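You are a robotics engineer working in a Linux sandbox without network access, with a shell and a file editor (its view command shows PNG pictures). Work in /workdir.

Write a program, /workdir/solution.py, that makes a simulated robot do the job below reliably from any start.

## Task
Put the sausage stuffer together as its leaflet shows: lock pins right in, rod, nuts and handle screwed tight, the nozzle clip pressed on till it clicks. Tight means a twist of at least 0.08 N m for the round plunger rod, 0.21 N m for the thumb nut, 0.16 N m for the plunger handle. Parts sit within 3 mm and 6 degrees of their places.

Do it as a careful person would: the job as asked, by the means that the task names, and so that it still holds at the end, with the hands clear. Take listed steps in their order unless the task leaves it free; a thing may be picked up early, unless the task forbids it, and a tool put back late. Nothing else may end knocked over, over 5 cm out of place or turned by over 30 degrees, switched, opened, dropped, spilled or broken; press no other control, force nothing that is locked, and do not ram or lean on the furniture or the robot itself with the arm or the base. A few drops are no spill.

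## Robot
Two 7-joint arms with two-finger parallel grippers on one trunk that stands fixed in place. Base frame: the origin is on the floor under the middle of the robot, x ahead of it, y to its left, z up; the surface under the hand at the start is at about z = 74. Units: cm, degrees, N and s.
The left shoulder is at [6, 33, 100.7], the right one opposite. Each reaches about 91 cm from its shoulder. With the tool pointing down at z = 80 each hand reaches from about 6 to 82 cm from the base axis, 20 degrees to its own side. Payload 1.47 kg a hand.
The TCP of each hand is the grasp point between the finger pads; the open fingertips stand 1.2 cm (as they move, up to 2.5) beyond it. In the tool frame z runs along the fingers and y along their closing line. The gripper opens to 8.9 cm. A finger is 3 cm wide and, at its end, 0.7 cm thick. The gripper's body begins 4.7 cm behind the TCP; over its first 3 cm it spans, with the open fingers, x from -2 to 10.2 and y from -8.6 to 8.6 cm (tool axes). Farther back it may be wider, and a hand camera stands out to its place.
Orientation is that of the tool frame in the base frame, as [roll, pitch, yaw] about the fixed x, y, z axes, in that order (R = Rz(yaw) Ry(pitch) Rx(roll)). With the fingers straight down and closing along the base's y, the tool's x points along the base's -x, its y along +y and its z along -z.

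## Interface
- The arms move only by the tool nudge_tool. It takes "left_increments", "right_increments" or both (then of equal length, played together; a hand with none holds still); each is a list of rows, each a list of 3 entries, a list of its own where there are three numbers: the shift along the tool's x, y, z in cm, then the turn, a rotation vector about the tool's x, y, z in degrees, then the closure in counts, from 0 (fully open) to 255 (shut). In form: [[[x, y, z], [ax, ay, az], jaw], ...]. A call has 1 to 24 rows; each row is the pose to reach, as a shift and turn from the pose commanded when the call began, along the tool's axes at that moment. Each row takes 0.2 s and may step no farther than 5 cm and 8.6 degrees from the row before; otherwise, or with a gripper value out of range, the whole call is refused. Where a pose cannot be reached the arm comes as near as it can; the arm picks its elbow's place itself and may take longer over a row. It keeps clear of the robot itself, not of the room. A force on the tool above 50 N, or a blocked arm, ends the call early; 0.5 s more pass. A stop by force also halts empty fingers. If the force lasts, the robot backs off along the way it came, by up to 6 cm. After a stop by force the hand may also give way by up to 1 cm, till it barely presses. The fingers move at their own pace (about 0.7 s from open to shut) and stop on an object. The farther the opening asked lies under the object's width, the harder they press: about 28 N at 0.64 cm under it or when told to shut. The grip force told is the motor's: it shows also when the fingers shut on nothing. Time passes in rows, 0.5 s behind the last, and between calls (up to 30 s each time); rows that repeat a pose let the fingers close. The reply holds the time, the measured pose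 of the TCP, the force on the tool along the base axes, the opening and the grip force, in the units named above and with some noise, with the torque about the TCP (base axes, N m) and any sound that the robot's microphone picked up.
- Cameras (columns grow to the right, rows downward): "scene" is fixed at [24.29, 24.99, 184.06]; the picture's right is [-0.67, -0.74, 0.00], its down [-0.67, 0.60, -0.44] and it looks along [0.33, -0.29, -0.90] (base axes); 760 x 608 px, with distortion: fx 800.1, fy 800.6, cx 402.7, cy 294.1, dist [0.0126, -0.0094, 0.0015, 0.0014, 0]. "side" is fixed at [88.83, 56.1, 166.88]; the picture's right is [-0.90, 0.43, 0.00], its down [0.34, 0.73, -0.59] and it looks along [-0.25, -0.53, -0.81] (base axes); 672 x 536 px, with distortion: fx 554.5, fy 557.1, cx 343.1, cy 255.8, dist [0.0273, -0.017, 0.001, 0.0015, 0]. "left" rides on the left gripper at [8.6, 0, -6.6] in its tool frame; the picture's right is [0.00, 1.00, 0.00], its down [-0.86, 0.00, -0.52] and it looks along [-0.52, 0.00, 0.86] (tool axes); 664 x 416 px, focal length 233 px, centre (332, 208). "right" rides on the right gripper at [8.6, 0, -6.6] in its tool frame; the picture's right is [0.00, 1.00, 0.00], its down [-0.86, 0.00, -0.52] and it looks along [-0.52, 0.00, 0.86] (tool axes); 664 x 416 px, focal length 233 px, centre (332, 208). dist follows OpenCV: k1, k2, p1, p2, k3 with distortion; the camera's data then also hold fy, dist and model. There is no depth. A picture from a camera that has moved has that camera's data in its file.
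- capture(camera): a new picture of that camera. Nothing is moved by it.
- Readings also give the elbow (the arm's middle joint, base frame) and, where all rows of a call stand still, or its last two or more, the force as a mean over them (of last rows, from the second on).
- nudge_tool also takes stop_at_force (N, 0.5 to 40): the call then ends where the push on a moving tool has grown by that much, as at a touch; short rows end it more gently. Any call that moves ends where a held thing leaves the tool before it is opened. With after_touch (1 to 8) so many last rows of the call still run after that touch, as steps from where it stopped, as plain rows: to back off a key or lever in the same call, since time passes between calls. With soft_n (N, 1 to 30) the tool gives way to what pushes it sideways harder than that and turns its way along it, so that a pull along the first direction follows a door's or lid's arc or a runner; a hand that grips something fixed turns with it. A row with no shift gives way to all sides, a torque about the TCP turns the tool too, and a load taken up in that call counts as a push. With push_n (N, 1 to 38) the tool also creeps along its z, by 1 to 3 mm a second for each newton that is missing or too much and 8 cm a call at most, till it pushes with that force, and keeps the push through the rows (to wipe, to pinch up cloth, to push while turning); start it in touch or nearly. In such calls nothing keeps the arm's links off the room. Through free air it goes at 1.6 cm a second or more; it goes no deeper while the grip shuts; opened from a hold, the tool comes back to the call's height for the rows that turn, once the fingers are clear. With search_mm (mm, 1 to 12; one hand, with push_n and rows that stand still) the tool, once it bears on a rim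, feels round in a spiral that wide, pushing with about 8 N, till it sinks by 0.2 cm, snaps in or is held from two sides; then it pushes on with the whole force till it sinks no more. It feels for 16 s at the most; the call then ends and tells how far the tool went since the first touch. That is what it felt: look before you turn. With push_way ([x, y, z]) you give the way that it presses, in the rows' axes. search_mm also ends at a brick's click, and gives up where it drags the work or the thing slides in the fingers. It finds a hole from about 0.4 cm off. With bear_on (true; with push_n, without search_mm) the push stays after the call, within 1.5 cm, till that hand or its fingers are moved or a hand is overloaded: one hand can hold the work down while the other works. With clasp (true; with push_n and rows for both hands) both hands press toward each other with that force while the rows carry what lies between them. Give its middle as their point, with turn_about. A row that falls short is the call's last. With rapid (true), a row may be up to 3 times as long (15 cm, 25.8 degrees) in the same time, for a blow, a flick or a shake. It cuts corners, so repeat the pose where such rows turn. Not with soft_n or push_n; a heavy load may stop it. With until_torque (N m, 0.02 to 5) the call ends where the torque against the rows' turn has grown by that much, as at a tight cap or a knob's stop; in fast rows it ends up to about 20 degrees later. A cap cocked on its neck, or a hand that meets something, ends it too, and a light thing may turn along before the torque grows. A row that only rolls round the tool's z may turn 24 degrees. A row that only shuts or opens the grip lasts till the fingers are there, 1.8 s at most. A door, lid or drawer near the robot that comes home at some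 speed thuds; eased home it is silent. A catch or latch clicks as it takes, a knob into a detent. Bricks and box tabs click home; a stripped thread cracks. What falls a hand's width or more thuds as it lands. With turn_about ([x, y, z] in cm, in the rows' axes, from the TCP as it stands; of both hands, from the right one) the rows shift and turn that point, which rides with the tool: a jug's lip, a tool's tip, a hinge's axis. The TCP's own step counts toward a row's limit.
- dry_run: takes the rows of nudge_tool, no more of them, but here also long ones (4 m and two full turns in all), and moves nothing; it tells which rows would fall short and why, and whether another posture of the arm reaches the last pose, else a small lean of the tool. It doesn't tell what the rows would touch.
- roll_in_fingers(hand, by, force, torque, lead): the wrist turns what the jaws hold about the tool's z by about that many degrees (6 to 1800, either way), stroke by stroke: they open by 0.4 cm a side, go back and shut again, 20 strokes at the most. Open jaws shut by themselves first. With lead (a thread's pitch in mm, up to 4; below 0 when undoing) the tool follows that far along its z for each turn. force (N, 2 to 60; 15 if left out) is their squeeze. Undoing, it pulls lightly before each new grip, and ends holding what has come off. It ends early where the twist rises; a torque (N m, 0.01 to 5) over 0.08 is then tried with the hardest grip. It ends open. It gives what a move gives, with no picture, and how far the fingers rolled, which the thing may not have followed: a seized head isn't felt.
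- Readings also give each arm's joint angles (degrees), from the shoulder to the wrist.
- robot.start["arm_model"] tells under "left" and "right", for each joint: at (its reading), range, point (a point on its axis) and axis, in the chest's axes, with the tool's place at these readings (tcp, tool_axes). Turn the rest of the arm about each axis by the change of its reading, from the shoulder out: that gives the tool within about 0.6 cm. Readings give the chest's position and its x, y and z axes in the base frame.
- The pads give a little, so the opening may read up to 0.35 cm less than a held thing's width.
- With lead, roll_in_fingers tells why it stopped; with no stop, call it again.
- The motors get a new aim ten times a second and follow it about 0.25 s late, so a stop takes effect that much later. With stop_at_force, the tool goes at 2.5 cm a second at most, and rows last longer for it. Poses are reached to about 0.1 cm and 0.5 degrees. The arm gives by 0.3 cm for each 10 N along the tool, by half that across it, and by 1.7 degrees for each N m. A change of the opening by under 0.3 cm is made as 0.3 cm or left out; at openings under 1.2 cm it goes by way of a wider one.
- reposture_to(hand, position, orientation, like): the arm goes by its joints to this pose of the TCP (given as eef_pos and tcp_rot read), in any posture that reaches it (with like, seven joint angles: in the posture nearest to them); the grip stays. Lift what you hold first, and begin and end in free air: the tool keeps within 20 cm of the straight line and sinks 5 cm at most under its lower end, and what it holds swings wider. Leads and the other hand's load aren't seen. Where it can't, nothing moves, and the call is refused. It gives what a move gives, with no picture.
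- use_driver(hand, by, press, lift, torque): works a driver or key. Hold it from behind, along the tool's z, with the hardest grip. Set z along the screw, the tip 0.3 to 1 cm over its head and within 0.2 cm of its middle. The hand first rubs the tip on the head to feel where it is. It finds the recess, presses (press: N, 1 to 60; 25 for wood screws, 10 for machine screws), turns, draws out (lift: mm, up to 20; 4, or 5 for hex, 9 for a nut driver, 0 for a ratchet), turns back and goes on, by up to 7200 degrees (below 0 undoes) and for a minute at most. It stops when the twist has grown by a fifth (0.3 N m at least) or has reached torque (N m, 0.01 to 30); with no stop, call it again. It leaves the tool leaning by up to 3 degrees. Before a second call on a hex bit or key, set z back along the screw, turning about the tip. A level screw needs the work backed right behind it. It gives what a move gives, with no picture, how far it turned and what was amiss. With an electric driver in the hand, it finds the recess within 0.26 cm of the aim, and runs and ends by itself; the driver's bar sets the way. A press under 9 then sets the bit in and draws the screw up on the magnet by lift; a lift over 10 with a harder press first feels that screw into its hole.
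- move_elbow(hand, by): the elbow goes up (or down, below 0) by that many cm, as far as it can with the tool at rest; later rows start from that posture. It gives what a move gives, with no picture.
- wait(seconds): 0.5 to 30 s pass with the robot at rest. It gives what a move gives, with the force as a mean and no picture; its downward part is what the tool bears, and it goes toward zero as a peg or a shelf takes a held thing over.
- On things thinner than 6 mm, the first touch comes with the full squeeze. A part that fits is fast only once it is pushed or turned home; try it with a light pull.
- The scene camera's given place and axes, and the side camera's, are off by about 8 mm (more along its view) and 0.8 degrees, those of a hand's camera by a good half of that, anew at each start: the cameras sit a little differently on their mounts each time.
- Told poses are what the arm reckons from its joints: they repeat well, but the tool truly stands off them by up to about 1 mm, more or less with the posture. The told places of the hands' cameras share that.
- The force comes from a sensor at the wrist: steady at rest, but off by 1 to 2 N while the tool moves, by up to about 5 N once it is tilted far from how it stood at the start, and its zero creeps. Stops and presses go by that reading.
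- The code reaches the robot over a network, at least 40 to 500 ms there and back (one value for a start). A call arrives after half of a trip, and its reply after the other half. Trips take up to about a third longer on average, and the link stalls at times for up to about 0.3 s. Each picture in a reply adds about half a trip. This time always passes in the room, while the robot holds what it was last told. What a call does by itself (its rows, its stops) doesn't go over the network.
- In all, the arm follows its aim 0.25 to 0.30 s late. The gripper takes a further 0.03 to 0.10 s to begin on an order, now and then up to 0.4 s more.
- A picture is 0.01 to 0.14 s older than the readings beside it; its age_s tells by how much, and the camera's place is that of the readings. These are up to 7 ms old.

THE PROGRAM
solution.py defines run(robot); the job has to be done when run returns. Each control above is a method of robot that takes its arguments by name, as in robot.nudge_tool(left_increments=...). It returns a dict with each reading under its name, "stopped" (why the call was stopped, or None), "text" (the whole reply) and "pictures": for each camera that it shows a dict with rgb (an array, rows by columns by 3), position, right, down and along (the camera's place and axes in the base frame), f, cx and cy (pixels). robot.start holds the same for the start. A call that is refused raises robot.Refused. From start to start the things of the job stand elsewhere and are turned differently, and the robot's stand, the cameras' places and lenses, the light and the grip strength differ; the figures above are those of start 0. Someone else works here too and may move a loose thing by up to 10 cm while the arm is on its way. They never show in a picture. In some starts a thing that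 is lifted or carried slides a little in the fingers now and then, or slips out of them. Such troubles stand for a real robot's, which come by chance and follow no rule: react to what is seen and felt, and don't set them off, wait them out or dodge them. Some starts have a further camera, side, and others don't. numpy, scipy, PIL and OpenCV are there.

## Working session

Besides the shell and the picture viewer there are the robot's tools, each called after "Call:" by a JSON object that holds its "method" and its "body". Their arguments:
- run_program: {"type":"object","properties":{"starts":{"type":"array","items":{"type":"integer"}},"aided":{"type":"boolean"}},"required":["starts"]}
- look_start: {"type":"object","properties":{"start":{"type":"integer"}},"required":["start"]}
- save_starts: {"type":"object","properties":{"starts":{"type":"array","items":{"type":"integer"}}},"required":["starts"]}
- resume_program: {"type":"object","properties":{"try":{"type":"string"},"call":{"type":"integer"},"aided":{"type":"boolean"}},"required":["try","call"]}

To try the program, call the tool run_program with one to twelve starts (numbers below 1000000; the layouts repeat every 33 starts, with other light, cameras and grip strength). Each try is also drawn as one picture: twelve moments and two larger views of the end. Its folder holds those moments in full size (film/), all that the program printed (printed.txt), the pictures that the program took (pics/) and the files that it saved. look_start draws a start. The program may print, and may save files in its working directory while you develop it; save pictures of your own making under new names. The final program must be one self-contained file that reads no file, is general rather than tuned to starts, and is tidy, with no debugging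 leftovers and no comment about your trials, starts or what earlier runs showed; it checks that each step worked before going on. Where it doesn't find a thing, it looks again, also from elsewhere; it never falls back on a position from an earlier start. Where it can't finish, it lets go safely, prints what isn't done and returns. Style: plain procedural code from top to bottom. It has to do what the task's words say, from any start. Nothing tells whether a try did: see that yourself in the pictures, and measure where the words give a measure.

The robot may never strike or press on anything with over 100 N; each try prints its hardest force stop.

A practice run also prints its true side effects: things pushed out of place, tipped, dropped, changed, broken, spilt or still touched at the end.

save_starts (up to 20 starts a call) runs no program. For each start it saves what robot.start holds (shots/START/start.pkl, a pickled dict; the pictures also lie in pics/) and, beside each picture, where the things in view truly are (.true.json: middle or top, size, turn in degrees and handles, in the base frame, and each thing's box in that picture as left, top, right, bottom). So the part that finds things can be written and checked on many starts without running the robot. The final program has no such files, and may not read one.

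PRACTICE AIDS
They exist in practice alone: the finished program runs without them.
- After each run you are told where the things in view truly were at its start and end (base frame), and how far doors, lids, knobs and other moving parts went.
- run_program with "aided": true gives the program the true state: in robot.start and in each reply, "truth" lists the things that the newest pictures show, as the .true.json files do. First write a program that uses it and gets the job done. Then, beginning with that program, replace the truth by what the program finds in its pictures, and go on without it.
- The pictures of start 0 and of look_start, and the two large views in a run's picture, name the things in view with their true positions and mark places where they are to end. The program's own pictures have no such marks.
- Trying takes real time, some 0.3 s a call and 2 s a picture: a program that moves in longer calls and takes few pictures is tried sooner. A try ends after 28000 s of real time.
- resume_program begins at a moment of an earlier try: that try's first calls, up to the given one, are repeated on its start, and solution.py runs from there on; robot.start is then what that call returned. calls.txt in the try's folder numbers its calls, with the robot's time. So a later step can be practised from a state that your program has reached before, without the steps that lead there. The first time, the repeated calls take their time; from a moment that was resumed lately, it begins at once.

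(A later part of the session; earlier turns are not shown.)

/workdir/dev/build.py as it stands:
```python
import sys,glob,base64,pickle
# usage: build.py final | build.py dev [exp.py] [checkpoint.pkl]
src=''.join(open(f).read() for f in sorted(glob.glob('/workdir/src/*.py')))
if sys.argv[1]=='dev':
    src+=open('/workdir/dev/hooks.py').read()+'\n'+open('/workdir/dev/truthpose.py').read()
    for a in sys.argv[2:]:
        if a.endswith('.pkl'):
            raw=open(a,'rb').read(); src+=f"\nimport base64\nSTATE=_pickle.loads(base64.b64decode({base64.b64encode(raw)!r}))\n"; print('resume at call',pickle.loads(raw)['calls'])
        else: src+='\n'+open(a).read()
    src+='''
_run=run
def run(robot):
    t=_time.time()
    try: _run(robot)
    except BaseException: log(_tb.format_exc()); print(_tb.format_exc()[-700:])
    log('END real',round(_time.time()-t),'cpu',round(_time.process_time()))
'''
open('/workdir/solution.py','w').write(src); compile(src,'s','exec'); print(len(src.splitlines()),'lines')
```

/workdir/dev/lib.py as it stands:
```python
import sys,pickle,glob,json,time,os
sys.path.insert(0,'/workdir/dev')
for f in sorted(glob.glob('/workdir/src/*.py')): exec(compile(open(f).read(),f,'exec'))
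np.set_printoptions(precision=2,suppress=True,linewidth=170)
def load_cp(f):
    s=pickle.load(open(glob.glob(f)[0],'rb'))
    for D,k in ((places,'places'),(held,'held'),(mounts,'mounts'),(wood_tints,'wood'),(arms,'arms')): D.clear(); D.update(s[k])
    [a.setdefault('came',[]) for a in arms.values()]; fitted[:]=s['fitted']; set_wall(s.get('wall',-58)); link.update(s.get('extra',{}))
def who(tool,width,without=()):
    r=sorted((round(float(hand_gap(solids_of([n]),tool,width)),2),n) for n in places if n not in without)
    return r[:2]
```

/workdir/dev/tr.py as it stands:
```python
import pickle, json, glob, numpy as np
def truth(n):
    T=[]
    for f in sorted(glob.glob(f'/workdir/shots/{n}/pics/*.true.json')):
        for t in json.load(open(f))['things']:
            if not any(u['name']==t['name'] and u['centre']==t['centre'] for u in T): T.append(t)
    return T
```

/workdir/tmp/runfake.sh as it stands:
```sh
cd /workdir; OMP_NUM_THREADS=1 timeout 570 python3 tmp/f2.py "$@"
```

```bash
cd /workdir && cat dev/fake.py | head -80; cat src/50_sight.py; cat src/30_vision.py
```

```text
# kinematic stand-in: no physics, no pictures
exec(open('/workdir/dev/lib.py').read())
exec(open('/workdir/dev/truthpose.py').read())
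from tr import truth
import warnings; warnings.filterwarnings('ignore')
WALL={n:-49.1 for n in range(33)}; WALL.update({n:-54.1 for n in (0,6,17,20,24,32)}); WALL.update({n:-59.1 for n in (3,4,8,18,23)})
NOTES=[]
def note(*a): NOTES.append(' '.join(str(x) for x in a))
class Fake:
    class Refused(Exception): pass
    def __init__(s,start):
        s.start=start; s.q={h:np.array(start[h+'_joint angles']) for h in HANDS}; s.w={h:8.88 for h in HANDS}; s.target={h:0 for h in HANDS}; s.t=0; s.calls=0
        s.T={h:forward(h,s.q[h])[0][0] for h in HANDS}
    def reply(s):
        r={'stopped':None,'t':s.t}; s.calls+=1
        for h in HANDS:
            r.update({h+'_eef_pos':s.T[h][:3,3],h+'_tcp_rot':Rotation.from_matrix(s.T[h][:3,:3]).as_euler('xyz',degrees=True),h+'_joint angles':s.q[h],h+'_grip_width':s.w[h],h+'_grip_force':0,h+'_wrist_force':[0,0,0],h+'_torque':[0,0,0]})
        return r
    def ik(s,h,T,q):
        q=q.copy()
        for _ in range(12):
            Ts=forward(h,np.vstack([q,q+1e-3*np.eye(7)]))[0]; e=step_between(Ts[0],T)
            if abs(e).max()<0.01: break
            J=np.array([step_between(Ts[0],x) for x in Ts[1:]]).T/1e-3
            q=np.clip(q+np.clip(J.T@np.linalg.solve(J@J.T+1e-4*np.eye(6),e),-8,8),LOWEST,HIGHEST)
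        return q,abs(step_between(forward(h,q)[0][0],T)).max()
    def nudge_tool(s,**k):
        for h in HANDS:
            rows=k.get(h+'_increments')
            if not rows: continue
            T0=s.T[h]; worst=0
            for i,(a,b,j) in enumerate(rows):
                if i%4==3 or i==len(rows)-1:
                    T=stepped(T0,np.r_[a,b]); s.q[h],miss=s.ik(h,T,s.q[h]); worst=max(worst,miss); s.T[h]=T
            s.t+=0.2*len(rows)+0.8
            if worst>0.15: note('SHORT',link.get('now'),h,round(worst,2),s.q[h].round())
            if wall_room(h,s.q[h])[0]<1.0 and np.any(a): note('WALL',link.get('now'),wall_room(h,s.q[h]).round(1))
            s.w[h]=max(WIDEST*(1-j/255),s.target[h] if j==255 else 0)
        return s.reply()
    def reposture_to(s,hand,position,orientation,like):
        T=shift(*position); T[:3,:3]=Rotation.from_euler('xyz',orientation,degrees=True).as_matrix()
        s.t+=1.5+abs(np.array(like)-s.q[hand]).max()/40; s.q[hand]=s.ik(hand,T,np.array(like))[0]; s.T[hand]=T
        return s.reply()
    def wait(s,seconds): s.t+=seconds; return s.reply()
def look(hand): return {'hand':hand,'tool':arms[hand]['pose'],'width':arms[hand]['width']}
def refit(name,*a,**k): return places[name],0.9
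def look_again(name,*a,**k): return places[name],0.9
def refit_machine(v): return 0.9
def refit_top(n,v): return 0.9
def refit_held(v,*a,**k): return held[v['hand']][1],0.9
_grasp=grasp
def grasp(name,grip,*a,**k):
    link['robot'].target[grip['hand']]=grip['width']; return _grasp(name,grip,*a,**k)
def load_start(n):
    s=pickle.load(open(f'/workdir/shots/{n}/start.pkl','rb'))
    for D in (places,held,lost,arms,link): D.clear()
    fitted.clear(); NOTES.clear(); set_wall(WALL[n%33]); link['robot']=Fake(s); take_readings(link['robot'].reply())
    P=truth_poses(truth(n)); P.update(truth_fixtures(P)); return P


# ---------------------------------------------------------------- looking

ON_BENCH = (0.5, 0.5, 0.03, 0, 0, 5)
IN_AIR = (0.25, 0.25, 0.25, 1, 1, 1)
IN_FINGERS = (0.3, 0.05, 0.15, 0.7, 3, 1.5)
SLID = (0.7, 0.02, 0.7, 0.2, 1, 0.3)
SWUNG = (0.7, 0.05, 0.7, 0.7, 18, 1.5)


def look(hand):
    picture = link["robot"].capture(camera=hand)["pictures"][hand]
    return view_from(hand, picture)


def view_from(hand, picture):
    tool = arms[hand]["pose"].copy()
    tool[:3, :3] = Rotation.from_matrix(np.c_[picture["right"], picture["down"], picture["along"]]).as_matrix() @ MOUNT[:3, :3].T
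    view = make_view(hand, picture, tool, arms[hand]["width"])
    view["robot"] = np.vstack([hand_solids(hand, tool), arm_solids(OTHER[hand])])
    return view


def fit_pose(model, pose, views, others, spread, frame, tries=1, trust=1):
    """Improve a pose, the less the more it is trusted, by a step along the frame's axes. Returns it and the share of edges that it meets."""
    blinds = [np.vstack([others, view["robot"]]) for view in views]
    spread = (np.array(spread) + 1e-5) / trust

    def changed(numbers):
        return stepped(frame, numbers) @ np.linalg.inv(frame) @ pose

    def scenes(numbers):
        return [(view, camera_of(view), model, changed(numbers), blind) for view, blind in zip(views, blinds)]

    results = [fit(scenes, spread, (5, 3, 2, 2))]
    for first in np.random.default_rng(0).normal(size=(tries - 1, 6)):
        results.append(fit(scenes, spread, (14, 10, 7, 5, 3, 2, 2), first * spread * trust * (len(results) > 1)))
    most = max(count for _, _, count in results) + 1
    scores = [share * min(1.0, 1.5 * count / most) - 0.004 * trust * np.linalg.norm(numbers / spread) for numbers, share, count in results]
    numbers, share, _ = results[np.argmax(scores)]
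    return changed(numbers), share


def refit(name, views, spread=ON_BENCH, tries=6):
    """Where the pictures show a thing that is near its known place."""
    return fit_pose(shape_of(name), places[name], views, solids_of(other for other in places if other != name), spread,
                    shift(*apply(places[name], middle_of(name))), tries)


def refit_group(names, view, spread, riders=()):
    """Move a thing and those that are set into it to where the picture shows them. Returns how well it does; zero if they are out of sight."""
    group = joined(*(moved(shape_of(name), places[name]) for name in names))
    level, others = shift(z=BENCH - places[names[0]][2, 3]), solids_of(name for name in places if name not in names)
    if len(outline(view, group, level, np.vstack([others, view["robot"]]))["points"]) < 40:
        return 0.0
    change, share = fit_pose(group, level, [view], others, spread, places[names[0]], 3)
    if share > 0.4:
        places.update({name: change @ places[name] for name in {*names, *riders}})
    return share


def refit_machine(view):
    plain = [name for name in fitted if kind_of(name) in ("gasket", "barrel", "post")]
    return refit_group(["base"] + plain, view, (0.15, 0.15, 0.05, 0, 0, 0.5), fitted)


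def refit_top(name, view):
    """Where the upper end of a fitted part stands; it may be loose on its seat, or lean."""
    names = [name] + ["crossbar"] * (kind_of(name) == "post" and "crossbar" in fitted)
    model = joined(*(moved(shape_of(part), seat_of(part)) for part in names))
    top = apply(seat_of(name), 2 * middle_of(name))
    model["edges"] = model["edges"][np.linalg.norm(model["edges"][:, :3] - top, axis=1) < 6.2 - 1.7 * (len(names) - 1)]
    change, share = fit_pose(model, shift(*(places[name] - seat_of(name))[:2, 3]), [view], solids_of(other for other in places if other not in names),
                             (0.2, 0.2, 0, 0, 0, 0), places["base"], 6)
    if share > 0.45:
        places[name] = change @ seat_of(name)
    return share


def refit_held(view, spread=IN_FINGERS, tries=8, trust=3):
    """How the picture shows the part lying in the fingers."""
    hand, tool = view["hand"], view["tool"]
    name, grip = held[hand]
    fingers = moved_solids(joined(pad_shape(view["width"]), linkage_shape(view["width"]))["solids"], tool)
    pose, share = fit_pose(shape_of(name), tool @ grip, [dict(view, robot=fingers)], solids_of(places), spread,
                           tool @ shift(z=fingertip(view["width"]) - 0.8), tries, trust)
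    return inverse(tool) @ pose, share


def finger_edges(width):
    """The edges of the finger pads that the hand's own camera sees."""
    y, tip = width / 2 + 0.015, fingertip(width) - 0.2
    edges = []
    for side in SIDES:
        edges += [straight_edge((-1.43, side * y, tip - 3.4), (-1.43, side * y, tip - 0.4), (0, -side, 0), (-1, 0, 0), 0, BLACK),
                  straight_edge((-1.1, side * y, tip), (1.1, side * y, tip), (0, -side, 0), (0, 0, 1), 0, BLACK),
                  straight_edge((1.47, side * (y + 0.05), tip + 0.05), (1.47, side * (y + 0.45), tip + 0.05), (1, 0, 0), (0, 0, 1), 0, BLACK)]
    return shape(edges)


def calibrate(views, drift=1e-4):
    """Find how the cameras sit on the hands, from pictures of the base and of the fingers; given their spread, the arms' drifts too."""
    start, others = levelled(places["base"], BENCH), solids_of(name for name in places if name != "base")
    pads = [finger_edges(view["width"]) for view in views]
    blinds = [np.vstack([others, view["robot"]]) for view in views]

    def scenes(numbers):
        base, own, rows = stepped(start, numbers[:6]), dict(zip(HANDS, numbers[6:].reshape(2, 9))), []
        for view, edges, blind in zip(views, pads, blinds):
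            tool = shift(*own[view["hand"]][6:]) @ view["tool"]
            camera = tool @ stepped(mounts[view["hand"]], own[view["hand"]][:6])
            rows += [(view, camera, SHAPES["base"], base, blind), (view, camera, edges, tool, others[:0])]
        return rows

    numbers, share, _ = fit(scenes, (1, 1, 1e-4, 1e-4, 1e-4, 3) + (0.3, 0.3, 0.3, 0.5, 0.5, 0.5, drift, drift, drift) * 2, (12, 9, 6, 4, 3, 2, 2))
    places["base"] = stepped(start, numbers[:6])
    for hand, own in zip(HANDS, numbers[6:].reshape(2, 9)):
        mounts[hand], drifts[hand] = stepped(mounts[hand], own[:6]), drifts[hand] + own[6:]
        arms[hand].update({key: shift(*own[6:]) @ arms[hand][key] for key in ("pose", "aim")})
    return share


def viewpoint(point, distance, bearing, slant, roll=0):
    """The tool's pose from which its camera looks at a point, along a bearing and so far off the vertical."""
    return shift(*point) @ turn(z=bearing) @ turn(y=180 - slant) @ turn(z=roll + 90) @ shift(z=-distance) @ inverse(MOUNT)


# ---------------------------------------------------------------- pictures
# A view holds a hand camera's picture, the tool's pose and the opening when it was taken.

MOUNT = shift(8.62, 0, -6.6) @ turn(y=-31.1) @ turn(z=90)
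mounts = {hand: MOUNT for hand in HANDS}
wood_tints = {}


def tints(rgb):
    """Red over green, green over blue and brightness, all as logarithms."""
    logs = np.log(cv2.GaussianBlur(rgb.astype(np.float32), (0, 0), 0.6) + 6)
    return logs[..., 0] - logs[..., 1], logs[..., 1] - logs[..., 2], logs[..., 1]


def learn_wood(hand, picture):
    """The bench fills most of the first picture; all colours are judged against it."""
    warm, yellow, _ = (plane[40:230, 130:530].ravel() for plane in tints(picture["rgb"]))
    tint = np.median(warm), np.median(yellow)
    for width in (0.15, 0.1, 0.06):
        near = np.hypot(warm - tint[0], yellow - tint[1]) < width
        tint = np.median(warm[near]), np.median(yellow[near])
    wood_tints[hand] = tint


def colour_maps(hand, rgb):
    """For each colour of the kit, how much each pixel looks like it."""
    warm, yellow, light = tints(rgb)
    warm, yellow = warm - wood_tints[hand][0], yellow - wood_tints[hand][1]
    wood = (np.hypot(warm, yellow) < 0.11).astype(np.float32)
    level = np.median(light[wood > 0]) if wood.sum() > 500 else np.percentile(light, 70)
    total, weight = (cv2.resize(cv2.GaussianBlur(cv2.resize(plane, (42, 26), interpolation=cv2.INTER_AREA), (0, 0), 3),
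                                wood.shape[::-1]) for plane in (wood * light, wood))
    light = light - (total + 0.05 * level) / (weight + 0.05)
    red = ramp(warm, 0.15, 0.55) * ramp(yellow, 0.4, 0.15)
    blue = ramp(-warm - yellow, 0.7, 1.2)
    black = ramp(-light - yellow, 0.6, 1.3) * ramp(warm, 0.3, 0.12) * (1 - blue)
    grey = ramp(-yellow, 0.1, 0.26) * ramp(warm, 0.15, 0) * (1 - blue)
    white = grey * ramp(light, -0.35, 0.05)
    return np.dstack([0 * red, red, ramp(yellow, 0.15, 0.65), blue, black, white, grey * (1 - black)]).astype(np.float32)


def make_view(hand, picture, tool, width):
    rgb = cv2.GaussianBlur(picture["rgb"].astype(np.float32), (0, 0), 0.5)
    shades = np.dstack([rgb.mean(2), 1.6 * (rgb[..., 0] - rgb[..., 1]), 1.6 * (rgb[..., 1] - rgb[..., 2])])
    return {"hand": hand, "tool": tool, "width": width, "shades": shades, "colours": colour_maps(hand, picture["rgb"]),
            "f": picture["f"], "centre": np.array([picture["cx"], picture["cy"]]) - 0.5}


def camera_of(view):
    return view["tool"] @ mounts[view["hand"]]


def pixels_of(view, seen):
    """The pixels of points that are given in the camera's axes."""
    return view["centre"] + view["f"] * seen[..., :2] / np.maximum(seen[..., 2:], 0.1)


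def sample(image, pixels):
    flat = pixels.reshape(len(pixels), -1, 2).astype(np.float32)
    values = cv2.remap(image, flat, None, cv2.INTER_LINEAR, borderMode=cv2.BORDER_REPLICATE)
    return values.reshape(pixels.shape[:-1] + image.shape[2:])


def outline(view, model, pose, others, camera=None, thin=1):
    """The model's edge points that the camera can see, with their outward normals in the picture."""
    into_camera = inverse(camera_of(view) if camera is None else camera) @ pose
    eye = inverse(into_camera)[:3, 3]
    edges = model["edges"][::thin]
    sight = unit(eye - edges[:, :3])
    first, second = (edges[:, 6:9] * sight).sum(1), (edges[:, 9:12] * sight).sum(1)
    smooth = ~edges[:, 6:12].any(1)
    rim = smooth | ((first > 0) != (second > 0))
    keep = rim | ((np.minimum(first, second) > 0.15) & (edges[:, 12] < 0.12))
    edges, sight, rim, smooth = edges[keep], sight[keep], rim[keep], smooth[keep]
    faces = edges[:, 6:9] + edges[:, 9:12]
    out = unit(np.cross(edges[:, 3:6], sight))
    out[(out * faces).sum(1) < 0] *= -1
    square = np.cross(edges[:, 3:6], np.cross(eye - edges[:, :3], edges[:, 3:6]))
    lean = np.minimum(edges[:, 12:13] / np.linalg.norm(square, axis=1, keepdims=True), 0.99)
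    out = np.sqrt(1 - lean ** 2) * out + lean * unit(square)
    points = edges[:, :3] + edges[:, 12:13] * np.where(rim[:, None], out, unit(faces))
    seen = apply(into_camera, points)
    pixels = pixels_of(view, seen)
    along = pixels_of(view, apply(into_camera, points + 0.01 * edges[:, 3:6])) - pixels
    normals = unit(along[:, ::-1] * (1, -1))
    normals[(normals * (pixels_of(view, apply(into_camera, points + 0.01 * out)) - pixels)).sum(1) < 0] *= -1
    keep = (seen[:, 2] > 1) & (pixels > 4).all(1) & (pixels < np.array(view["shades"].shape[1::-1]) - 5).all(1)
    keep &= np.linalg.norm(np.cross(edges[:, 3:6], sight), axis=1) > 0.25
    keep[keep] = ~hidden(model["solids"], eye, points[keep] + 0.03 * sight[keep])
    keep[keep] = ~hidden(moved_solids(others, inverse(pose)), eye, points[keep] + 0.2 * sight[keep], margin=-0.03)
    free = rim.copy()
    free[keep] &= ~hidden(model["solids"], eye, points[keep] + 0.12 * out[keep], beyond=3)
    return {"points": points[keep], "pixels": pixels[keep], "normals": normals[keep], "free": free[keep],
            "colour": np.where(free, edges[:, 13], STEEL)[keep].astype(int)}


def match_edges(view, edge, reach):
    """For each edge point, where along its normal the picture has an edge, and how clear that is."""
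    offsets = np.arange(-reach - 2, reach + 2.1, 0.5)
    across = edge["normals"][:, None, ::-1] * (1, -1)
    line = edge["pixels"][:, None] + offsets[:, None] * edge["normals"][:, None]
    shades = sum(sample(view["shades"], line + side * across) for side in (-1.2, 0, 1.2)) / 3
    slope = np.linalg.norm(shades[:, 2:] - shades[:, :-2], axis=2)
    peak = (slope[:, 3:-3] >= slope[:, 2:-4]) & (slope[:, 3:-3] > slope[:, 4:-2])
    sharp = slope[:, 3:-3] - 0.35 * (slope[:, :-6] + slope[:, 6:])
    clear = np.maximum(sharp, 0) / (shades[:, 4:-4, 0] + 12)
    clear = clear / (clear + 0.06)
    for colour in set(edge["colour"]) - {STEEL}:
        rows = edge["colour"] == colour
        likeness = sample(np.ascontiguousarray(view["colours"][..., colour]), line[rows])
        clear[rows] *= 0.3 + 0.9 * np.clip(likeness[:, :-8] - likeness[:, 8:], -0.2, 0.8)
    best = (peak * clear * np.exp(-0.5 * (offsets[4:-4] / reach) ** 2)).argmax(1)
    rows = np.arange(len(best))
    before, at, after = (slope[rows, best + k] for k in (2, 3, 4))
    fine = np.clip(0.25 * (after - before) / np.maximum(2 * at - before - after, 1e-6), -0.25, 0.25)
    return offsets[4:-4][best] + fine, (peak * clear)[rows, best]


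def fit(scenes, spread, reaches, first=0.0):
    """Find the numbers that bring modelled edges onto the pictured ones.

    scenes(numbers) lists (view, camera, model, pose, other solids); the numbers are expected
    within their spread of zero. Returns them, the share of edges met, and their count.
    """
    spread = np.asarray(spread, float)
    numbers, share, count = first + np.zeros(len(spread)), 0.0, 0
    for reach in reaches:
        now = scenes(numbers)
        nudged = [scenes(numbers + 1e-3 * row) for row in np.eye(len(spread))]
        slopes, misses, weights = [], [], []
        for index, (view, camera, model, pose, others) in enumerate(now):
            edge = outline(view, model, pose, others, camera)
            if len(edge["points"]) < 4:
                continue
            miss, clear = match_edges(view, edge, reach)
            moves = [pixels_of(view, apply(inverse(scene[index][1]) @ scene[index][3], edge["points"])) - edge["pixels"]
                     for scene in nudged]
            slopes.append((np.array(moves) * edge["normals"]).sum(2).T / 1e-3)
            misses.append(miss)
            weights.append(clear ** 2)
        if not slopes:
            return numbers, 0.0, 0
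        slopes, misses, weights = np.vstack(slopes), np.hstack(misses), np.hstack(weights)
        step = np.zeros(len(spread))
        for scale in np.linspace(reach, max(0.5, reach / 5), 5):
            trust = weights / (1 + ((misses - slopes @ step) / scale) ** 2) ** 2
            step = np.linalg.solve((slopes.T * trust) @ slopes + np.diag(spread ** -2), slopes.T @ (trust * misses) - numbers / spread ** 2)
        numbers = numbers + step
        count = len(misses)
        share = np.sum(ramp(np.sqrt(weights), 0.15, 0.5) * ramp(abs(misses - slopes @ step), 1.6, 0.8)) / max(count, 24)
    return numbers, share, count
```

```bash
cd /workdir && sed -i 's/^def refit_machine(v): return 0.9/def refit_machine(v): return 0.9\ndef on_its_seat(*a): return True/' dev/fake.py && time bash tmp/runfake.sh 30 4 14 13 10 7 2>&1 | tail -20
```

```text
30 cpu52 vnut vgas vcro |60,0| barrel:r6 pin1:l5 pin2:r4 >1 clip:l4
4 cpu79 pin1:l0 vpin pin2:r0 vpin vnut vnut |57,-3| barrel:r6 pin1:l4 pin2:r4 >1 clip:l3
14 cpu64 pin1:l0 vpin pin2:l0 vpin vnut |56,7| rod:l9 >0 barrel:r6 pin1:l3 pin2:r4 >1 clip:l4
13 cpu95 vhan clip:l0 vcli pin1:l1 vpin pin2:l0 vpin vnut |56,10| barrel:r6 pin1:l3 pin2:l5 >3 clip:l3 ['SHORT handle right 5.27 [ 40.  58.   3.  21.  -2. 109. -49.]']
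10 cpu71 pin1:l0 vpin pin2:l0 vpin |56,7| barrel:r6 pin1:l3 pin2:l5 >1 clip:l3
7 cpu84 pin2:l0 vpin vnut vnut vgas |60,0| barrel:r6 pin1:l3 pin2:r5 >1 clip:l3
real	4m35.388s
user	7m22.884s
sys	0m2.194s
```

```bash
cd /workdir && cat src/60_grasp.py; cat src/20_parts.py | tail -50
```

```text
# ---------------------------------------------------------------- choosing a grip
# A hold is a point of a part, the axis along which the fingers close on it, its width there,
# the room to leave on each side, how far below the point the pads may go, and a cost.

HOLDS = {
    "base": [((0, 0, 6.8), Y, 8.0, 0.44, 0.6, 0)],
    "gasket": [((0, 4.26, 0.29), Y, 0.92, 0.7, 0.2, 0)],
    "seal": [((0, 3.49, 0.39), Y, 1.03, 0.55, 0.17, 0)],
    "piston": [((0, 0, 2.75), Y, 2.4, 1.0, 0.55, 0), ((0, 0, 0.5), Y, 7.92, 0.48, 0.5, 5)],
    "rod": [((0, 0, 10.6), Y, 1.4, 0.8, 0.9, 0), ((0, 0, 8.0), Y, 1.4, 0.8, 2, 1), ((0, 0, 5.5), Y, 1.4, 0.8, 2, 1), ((0, 0, 2.0), Y, 1.4, 0.8, 2, 2)],
    "barrel": [((0, 0, z), Y, 8.7, 0.09, 2.2, cost) for z, cost in ((7, 0), (5.5, 0.5), (8.5, 0.5))],
    "post": [((0, 0, z), axis, 1.4, 0.7, 2, cost) for z, cost in ((9, 0), (11.5, 0.5), (14, 1), (15.3, 1)) for axis in (X, Y)],
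    "pin": [((0.9, 0, 0), Y, 1.85, 0.8, 0.8, 0)],
    "crossbar": [((0, y, 0.7), X, 3.2, 0.9, 0.55, abs(y) / 2) for y in (0, 3)] + [((0, 4, 0.7), Z, 1.4, 0.9, 1.4, 1)],
    "nut": [((0, 0, 1.15), Y, 2.94, 0.9, 0.65, 0), ((0, 0, 1.7), Y, 2.94, 0.9, 0.65, 2)],
    "handle": [((0, 0, 2.1), X, 2.1, 0.9, 1.0, 0), ((0, 0, 1.57), Z, 3.14, 0.9, 0.9, 0), ((0, 3.8, 1.57), Z, 3.14, 0.9, 0.9, 0.5)],
    "nozzle": [((-3.9, 0, 0), Y, 2.15, 0.8, 0.9, 0)],
    "clip": [((0, 0, 0.3), Y, 5.9, 0.7, 0.9, 0), ((0, 0, 0.7), Z, 1.38, 0.5, 0.6, 3), ((0, 0, 0.7), X, 1.38, 0.7, 0.6, 3)],
}
# How far each part goes in, along its way, from where it can first touch.
TRAVELS = {"gasket": 1.4, "piston": 0.2, "seal": 1.0, "rod": 1.35, "barrel": 16.8, "post": 3.3, "pin": 3.0, "crossbar": 5.4,
           "nut": 1.25, "handle": 1.3, "nozzle": 3.7, "clip": 1.4}
LEADING = {"barrel": (0.0, 0, 0), "post": (0.0, 0, 0), "pin": (5.0, 0, 0), "nozzle": (0.0, 0, 0)}
SHORT = {"gasket": 1.6, "seal": 1.0, "pin": 1.4}
STANDOFF = 5.0
MEETING_PLACE = (42, 0, 98)
SCREWED = ("rod", "nut", "handle")
PASSED = ("rod", "post", "crossbar", "handle", "nozzle", "clip", "barrel", "piston")


def way_of(name):
    return X if kind_of(name) == "pin" else -Z


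def grips_of(name, pose, holds=None):
    """All ways to take a part that lies so."""
    grips, seen = [], set()
    for (point, axis, width, slack, sink, cost), twin in itertools.product(holds or HOLDS[kind_of(name)], SYMMETRIES[kind_of(name)]):
        point, axis = apply(pose @ twin, point), (pose @ twin)[:3, :3] @ axis
        if abs(axis[2]) > 0.3 or point[2] < BENCH + 0.2:
            continue
        easy_tilt, sink = 50 if sink > 0.45 else 8, min(sink, point[2] - BENCH - 0.17)
        for tilt, flip in itertools.product(range(-75, 76, 15), (0, 180)):
            sine, cosine = abs(np.sin(np.radians(tilt))), np.cos(np.radians(tilt))
            inset = min(1.5, max(sink / 2, sink - 1.3 * cosine) / max(sine, 1e-3))
            depth = min(1.5, (sink - inset * sine) / cosine)
            upright = aimed(point, axis * axis[2] - Z, np.cross(Z, axis))
            tool = upright @ turn(y=-tilt) @ shift(np.sign(tilt) * (inset - 1.5), 0, depth - fingertip(width)) @ turn(z=flip)
            key = tuple(np.round(tool[:3].ravel() + 0.013, 1))
            if key not in seen:
                seen.add(key)
                grips.append({"tool": tool, "grip": inverse(tool) @ pose, "width": width, "opening": min(width + 2 * slack, WIDEST),
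                              "cost": cost + (tilt / easy_tilt) ** 2 + 0.3 * (1.5 - inset) / sink, "twin": twin})
    return grips


def grip_key(grip):
    """The same for grips that differ only by the part's symmetry."""
    return tuple(np.round((grip["grip"] @ grip["twin"])[:3].ravel() + 0.013, 1))


def crowding(others, poses, width, in_room=True):
    """The cost of coming close to other things at these poses of the hand; infinite where it would touch."""
    fingers = housing = 4.0
    for tool in poses:
        fingers = min(fingers, gap(others, placed(finger_skin(round(width, 1)), tool)))
        housing = min(housing, housing_gap(others, tool))
        housing = min(housing, gap(ROOM["solids"], placed(linkage_skin(round(width, 1)), tool))) if in_room else housing
        if min(fingers, housing) < 0.08:
            return np.inf
    return 3 * ramp(fingers, 1.0, 0.08) ** 2 + 3 * ramp(housing, 2.0, 0.08) ** 2


def reach_cost(hand, poses):
    spare = min(spare_reach(hand, tool) for tool in poses)
    return np.inf if spare < 0.25 else 2 * ramp(spare, 3, 0.25) ** 2


def lift_of(name):
    """Far enough up to be clear of the rack or of whatever the part lies beside."""
    return 4.5 if kind_of(name) in LONG else 2.0


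def taking(hand, name, grip, without=()):
    """The cost of taking a part with this grip, and the posture for it."""
    tool = grip["tool"]
    approach = [tool @ shift(z=-back) for back in (0, 2.5, STANDOFF)]
    lifted = shift(z=lift_of(name)) @ tool
    cost = reach_cost(hand, [tool, lifted, approach[-1]])
    others = np.vstack([solids_of(other for other in places if other not in (name, *without)), parked(OTHER[hand])])
    own = np.vstack([ROOM["solids"], solids_of([name])])
    if cost == np.inf or min(hand_gap(own, pose, grip["opening"]) for pose in approach[:2]) < 0.03:
        return np.inf, None
    cost += max(crowding(others, approach, grip["opening"]), crowding(others, [tool, lifted], grip["width"]))
    if cost == np.inf:
        return np.inf, None
    posture, awkward = best_posture(hand, tool, np.vstack([ROOM["solids"], others]), onward=(approach[-1], lifted))
    return cost + awkward, posture


def leaving(hand, name, grip, goals, back):
    """The cheapest of these goals for a part so gripped, which comes to it from the offset back: cost, goal and posture."""
    others = np.vstack([solids_of(other for other in places if other != name), parked(OTHER[hand])])
    options = []
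    for goal in goals:
        tool = goal @ inverse(grip["grip"])
        cost = reach_cost(hand, [tool, shift(*back) @ tool]) if tool[2, 2] < 0.1 else np.inf
        if cost < np.inf:
            options.append((cost + strain(hand, postures_for(hand, tool)).min(initial=np.inf), cost, goal, tool))
    best = np.inf, None, None
    for bound, cost, goal, tool in sorted(options, key=lambda option: option[0]):
        if bound >= best[0]:
            break
        if hand_gap(ROOM["solids"], shift(z=0.4) @ tool, grip["width"]) < 0.03:
            continue
        cost += crowding(others, [shift(*share * back) @ tool for share in (0, 0.3, 0.6, 1)], grip["width"]) / 2
        if cost < np.inf:
            cost += crowding(others, [tool @ shift(z=-away) for away in (0, 2.5, STANDOFF)], min(grip["width"] + 0.55, WIDEST)) / 2
        if cost < best[0]:
            onward = shift(*back) @ tool, tool @ shift(z=-3.3)
            posture, awkward = best_posture(hand, tool, np.vstack([ROOM["solids"], others]), onward=onward)
            best = min(best, (cost + awkward, goal, posture), key=lambda option: option[0])
    return best


def choose_grip(name, afterwards, hands=HANDS, without=()):
    """The best hand and grip for a part, given afterwards(hand, grip), the cost of what is to be done with it."""
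    options = []
    for hand, grip in itertools.product(hands, grips_of(name, places[name])):
        again = sum((name, hand) == earlier[:2] and angle_between(grip["tool"][:3, 2] + grip["tool"][:3, 0], earlier[2]) < 20 for earlier in tried)
        grip = dict(grip, cost=grip["cost"] + 1.2 * max(again - 1, 0))
        cost = grip["cost"] + reach_cost(hand, [grip["tool"], shift(z=lift_of(name)) @ grip["tool"]])
        if cost < np.inf:
            options.append((cost, hand, grip))
    best, later = {"total": np.inf}, {}
    for bound, hand, grip in sorted(options, key=lambda option: option[0]):
        key = hand, grip_key(grip)
        if bound + later.get(key, 0) >= best["total"]:
            continue
        cost, posture = taking(hand, name, grip, without)
        if cost + grip["cost"] < best["total"] and key not in later:
            later[key] = afterwards(hand, grip)
        if cost + grip["cost"] + later.get(key, 0) < best["total"]:
            best = dict(grip, hand=hand, posture=posture, total=cost + grip["cost"] + later[key])
    return best if best["total"] < np.inf else None


def seat_of(name):
    return places["base"] @ SEATS[name]


def blindness(name, grip, way):
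    """The cost of a grip from which the camera cannot watch the part's leading end go in."""
    eye = apply(inverse(grip["grip"]), MOUNT[:3, 3])
    point = np.array(LEADING.get(kind_of(name), (0.0, 0.0, 0.0))) + (kind_of(name) == "barrel") * 4.4 * unit(eye * (1, 1, 0))
    off_axis, off_middle = angle_between(point - eye, way), angle_between(apply(grip["grip"], point) - MOUNT[:3, 3], MOUNT[:3, 2])
    return 4 * ramp(off_axis, 22, 10) + 4 * ramp(off_axis, 55, 85) ** 2 + 6 * ramp(off_middle, 30, 42)


def on_axis(grip):
    """Whether the wrist can screw a part that is so gripped."""
    return grip["grip"][2, 2] < -0.995 and np.hypot(*grip["grip"][:2, 3]) < 0.6


def seating(hand, name, grip):
    """The best way to bring a part, so gripped, to its seat."""
    kind, seat = kind_of(name), seat_of(name)
    if (kind in SCREWED and not on_axis(grip)) or (kind == "clip" and grip["width"] < 5) or (kind == "piston" and grip["width"] > 5):
        return np.inf, None, None
    way = seat[:3, :3] @ way_of(name)
    short = SHORT.get(kind, 0)
    goals = [shift(*-short * way) @ seat @ twin for twin in SYMMETRIES[kind]]
    if kind == "rod" and arms[OTHER[hand]]["jaw"] == 255 and OTHER[hand] not in held:
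        goals = [goal for goal in goals if (goal @ inverse(grip["grip"]))[:2, 0] @ arms[OTHER[hand]]["pose"][:2, 2] > 0]
    cost, goal, posture = leaving(hand, name, grip, goals, -max(TRAVELS[kind] + 2 - short, 2.5) * way)
    cost += 5 * dead_ends.count((name, hand))
    return cost + (blindness(name, grip, way_of(name)) if kind in LEADING else 0), goal, posture


def choose_touch(tools, back, width, without, hands=HANDS):
    """The best hand and pose, of these, for a push with empty fingers that comes from the offset back."""
    others = solids_of(name for name in places if name not in without)
    best = {"total": np.inf}
    for hand, (cost, tool) in itertools.product(hands, tools):
        way = [shift(*share * back) @ tool for share in (0, 0.5, 1)]
        cost += reach_cost(hand, way)
        cost += crowding(others, way, width) if cost < best["total"] else np.inf
        if cost < best["total"]:
            posture, awkward = best_posture(hand, tool, np.vstack([ROOM["solids"], others]), onward=way[-1:])
            best = min(best, {"total": cost + awkward, "hand": hand, "tool": tool, "posture": posture}, key=lambda option: option["total"])
    if best["total"] == np.inf:
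        raise Trouble(f"no hand can press on the {without[0]}")
    return best["hand"], best["tool"], best["posture"]


def seating_grips(hand, name):
    """The grips with which a hand could fit a part, the best first."""
    costs, grips = {}, []
    for grip in grips_of(name, seat_of(name)):
        key = grip_key(grip)
        if key not in costs:
            costs[key] = grip["cost"] + seating(hand, name, grip)[0]
        if costs[key] < np.inf:
            grips.append(dict(grip, hand=hand, total=costs[key]))
    return sorted(grips, key=lambda grip: grip["total"])


def meeting(giver, given, wanted):
    """How the part, so gripped, can be passed on into one of the wanted grips: that grip with its place and postures."""
    taker, solids = OTHER[giver], obstacles()
    fingers = moved_solids(joined(pad_shape(given["opening"]), linkage_shape(given["opening"]), HOUSING, CAMERA)["solids"], inverse(given["grip"]))
    pairs = []
    for grip in wanted:
        if len(pairs) < 12 and angle_between(grip["grip"][2, :3], given["grip"][2, :3]) > 70:
            poses = [inverse(grip["grip"]) @ shift(z=-back) for back in (0, 2.5, STANDOFF)]
            pairs += [(grip["total"] + cost, grip) for cost in [crowding(fingers, poses, grip["opening"], False)] if cost < np.inf]
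    best = {"total": np.inf}
    for bound, grip in sorted(pairs, key=lambda pair: pair[0])[:3]:
        grips = {giver: given["grip"], taker: grip["grip"]}
        frame = aimed(inverse(grips[taker])[:3, 3], grips["right"][2, :3] - grips["left"][2, :3], (0.6, 0.5, 0.4))
        for spin, swing in itertools.product(range(0, 360, 30), (0, 25, -25)):
            pose = shift(*MEETING_PLACE) @ turn(x=swing - 90) @ turn(z=spin) @ inverse(frame)
            tools = {hand: pose @ inverse(grips[hand]) for hand in HANDS}
            if all(tool[2, 2] < 0.2 and hand_gap(solids, tool @ shift(z=-2), WIDEST) > 2 for tool in tools.values()):
                postures = {hand: best_posture(hand, tools[hand], solids) for hand in HANDS}
                total = bound + sum(cost for _, cost in postures.values()) / 2
                if total < best["total"]:
                    best = dict(grip, total=total, place=pose, posture=postures[taker][0], offering=postures[giver][0])
    return best
    "rails": both_sides(box((1.3, 2.1), (-11.0, 11.0), (0, 1.2))),
    "cradle": joined(box((-7.7, 0.3), (-2.0, 2.0), (0, 0.6)), *(box((x - 0.4, x + 0.4), (-1.8, 1.8), (0, 2.6)) for x in (-1.1, -6.9))),
}
IN_RACK = {"post 1": shift(0, 5, 0.8), "rod": shift(0, 0, 0.8), "post 2": shift(0, -5, 0.8)}
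SHAPES["full_rack"] = joined(SHAPES["rack"], *(moved(SHAPES[name.split()[0]], pose) for name, pose in IN_RACK.items()))

SEATS = {
    "base": np.eye(4), "gasket": shift(z=6.0), "piston": shift(z=7.4), "seal": shift(z=8.4), "rod": shift(z=10.8), "barrel": shift(z=6.58),
    "post 1": shift(0, 8.2, 1.5), "post 2": shift(0, -8.2, 1.5), "pin 1": shift(-3.2, 8.2, 3.6), "pin 2": shift(-3.2, -8.2, 3.6),
    "crossbar": shift(z=17.95), "nut 1": shift(0, 8.2, 19.33), "nut 2": shift(0, -8.2, 19.33), "handle": shift(z=22.2),
    "nozzle": shift(-5.05, 0, 3.8), "clip": shift(-5.48, 0, 5.76),
}

LONG = ("post", "rod")
STEPS = ("gasket", "piston", "seal", "rod", "barrel", "post 2", "post 1", "pin 1", "pin 2", "crossbar", "nut 1", "nut 2", "handle", "nozzle", "clip")

ROUND = [turn(z=angle) for angle in range(0, 360, 15)]
TWO_WAYS = [np.eye(4), turn(z=180)]
SYMMETRIES = {"gasket": ROUND, "piston": ROUND, "seal": ROUND, "rod": ROUND, "barrel": ROUND, "nut": ROUND, "base": ROUND,
              "post": TWO_WAYS, "crossbar": TWO_WAYS, "handle": TWO_WAYS, "clip": TWO_WAYS, "full_rack": TWO_WAYS,
              "pin": [turn(x=angle) for angle in range(0, 360, 60)], "nozzle": [turn(x=angle) for angle in range(0, 360, 30)]}

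# The ways in which a part can lie on the bench, as rotation vectors, the handiest first.
RESTS = {"rod": [(0, 90, 0), (0, 0, 0)], "post": [(0, 90, 0), (90, 0, 0), (0, 0, 0)], "nozzle": [(0, -6, 0), (0, 90, 0)],
         "handle": [(0, 0, 0), (0, 90, 0), (0, 180, 0)], "clip": [(0, 90, 0), (0, 0, 0), (0, 180, 0)],
         "nut": [(0, 0, 0), (0, 90, 0), (0, 180, 0)], "barrel": [(0, 0, 0), (0, 90, 0)], "crossbar": [(0, 0, 0), (0, 90, 0)],
         "piston": [(0, 0, 0), (0, 143, 0)]}


def kind_of(name):
    return name.split()[0]


def shape_of(name):
    return SHAPES[kind_of(name)]


def middle_of(name):
    edges = shape_of(name)["edges"][:, :3]
    return (edges.min(0) + edges.max(0)) / 2


def resting(name, pose):
    """The pose of a part that is turned so and lies on the bench with its middle over the origin."""
    middle = apply(pose, middle_of(name))
    return shift(-middle[0], -middle[1], BENCH - apply(pose, part_skin(kind_of(name))[:, :3])[:, 2].min()) @ pose


def rests_of(name):
    return [resting(name, turn(*angles)) for angles in RESTS.get(kind_of(name), [(0, 0, 0)])]
```

```bash
cd /workdir && python3 dev/build.py dev
```

```text
2579 lines
```

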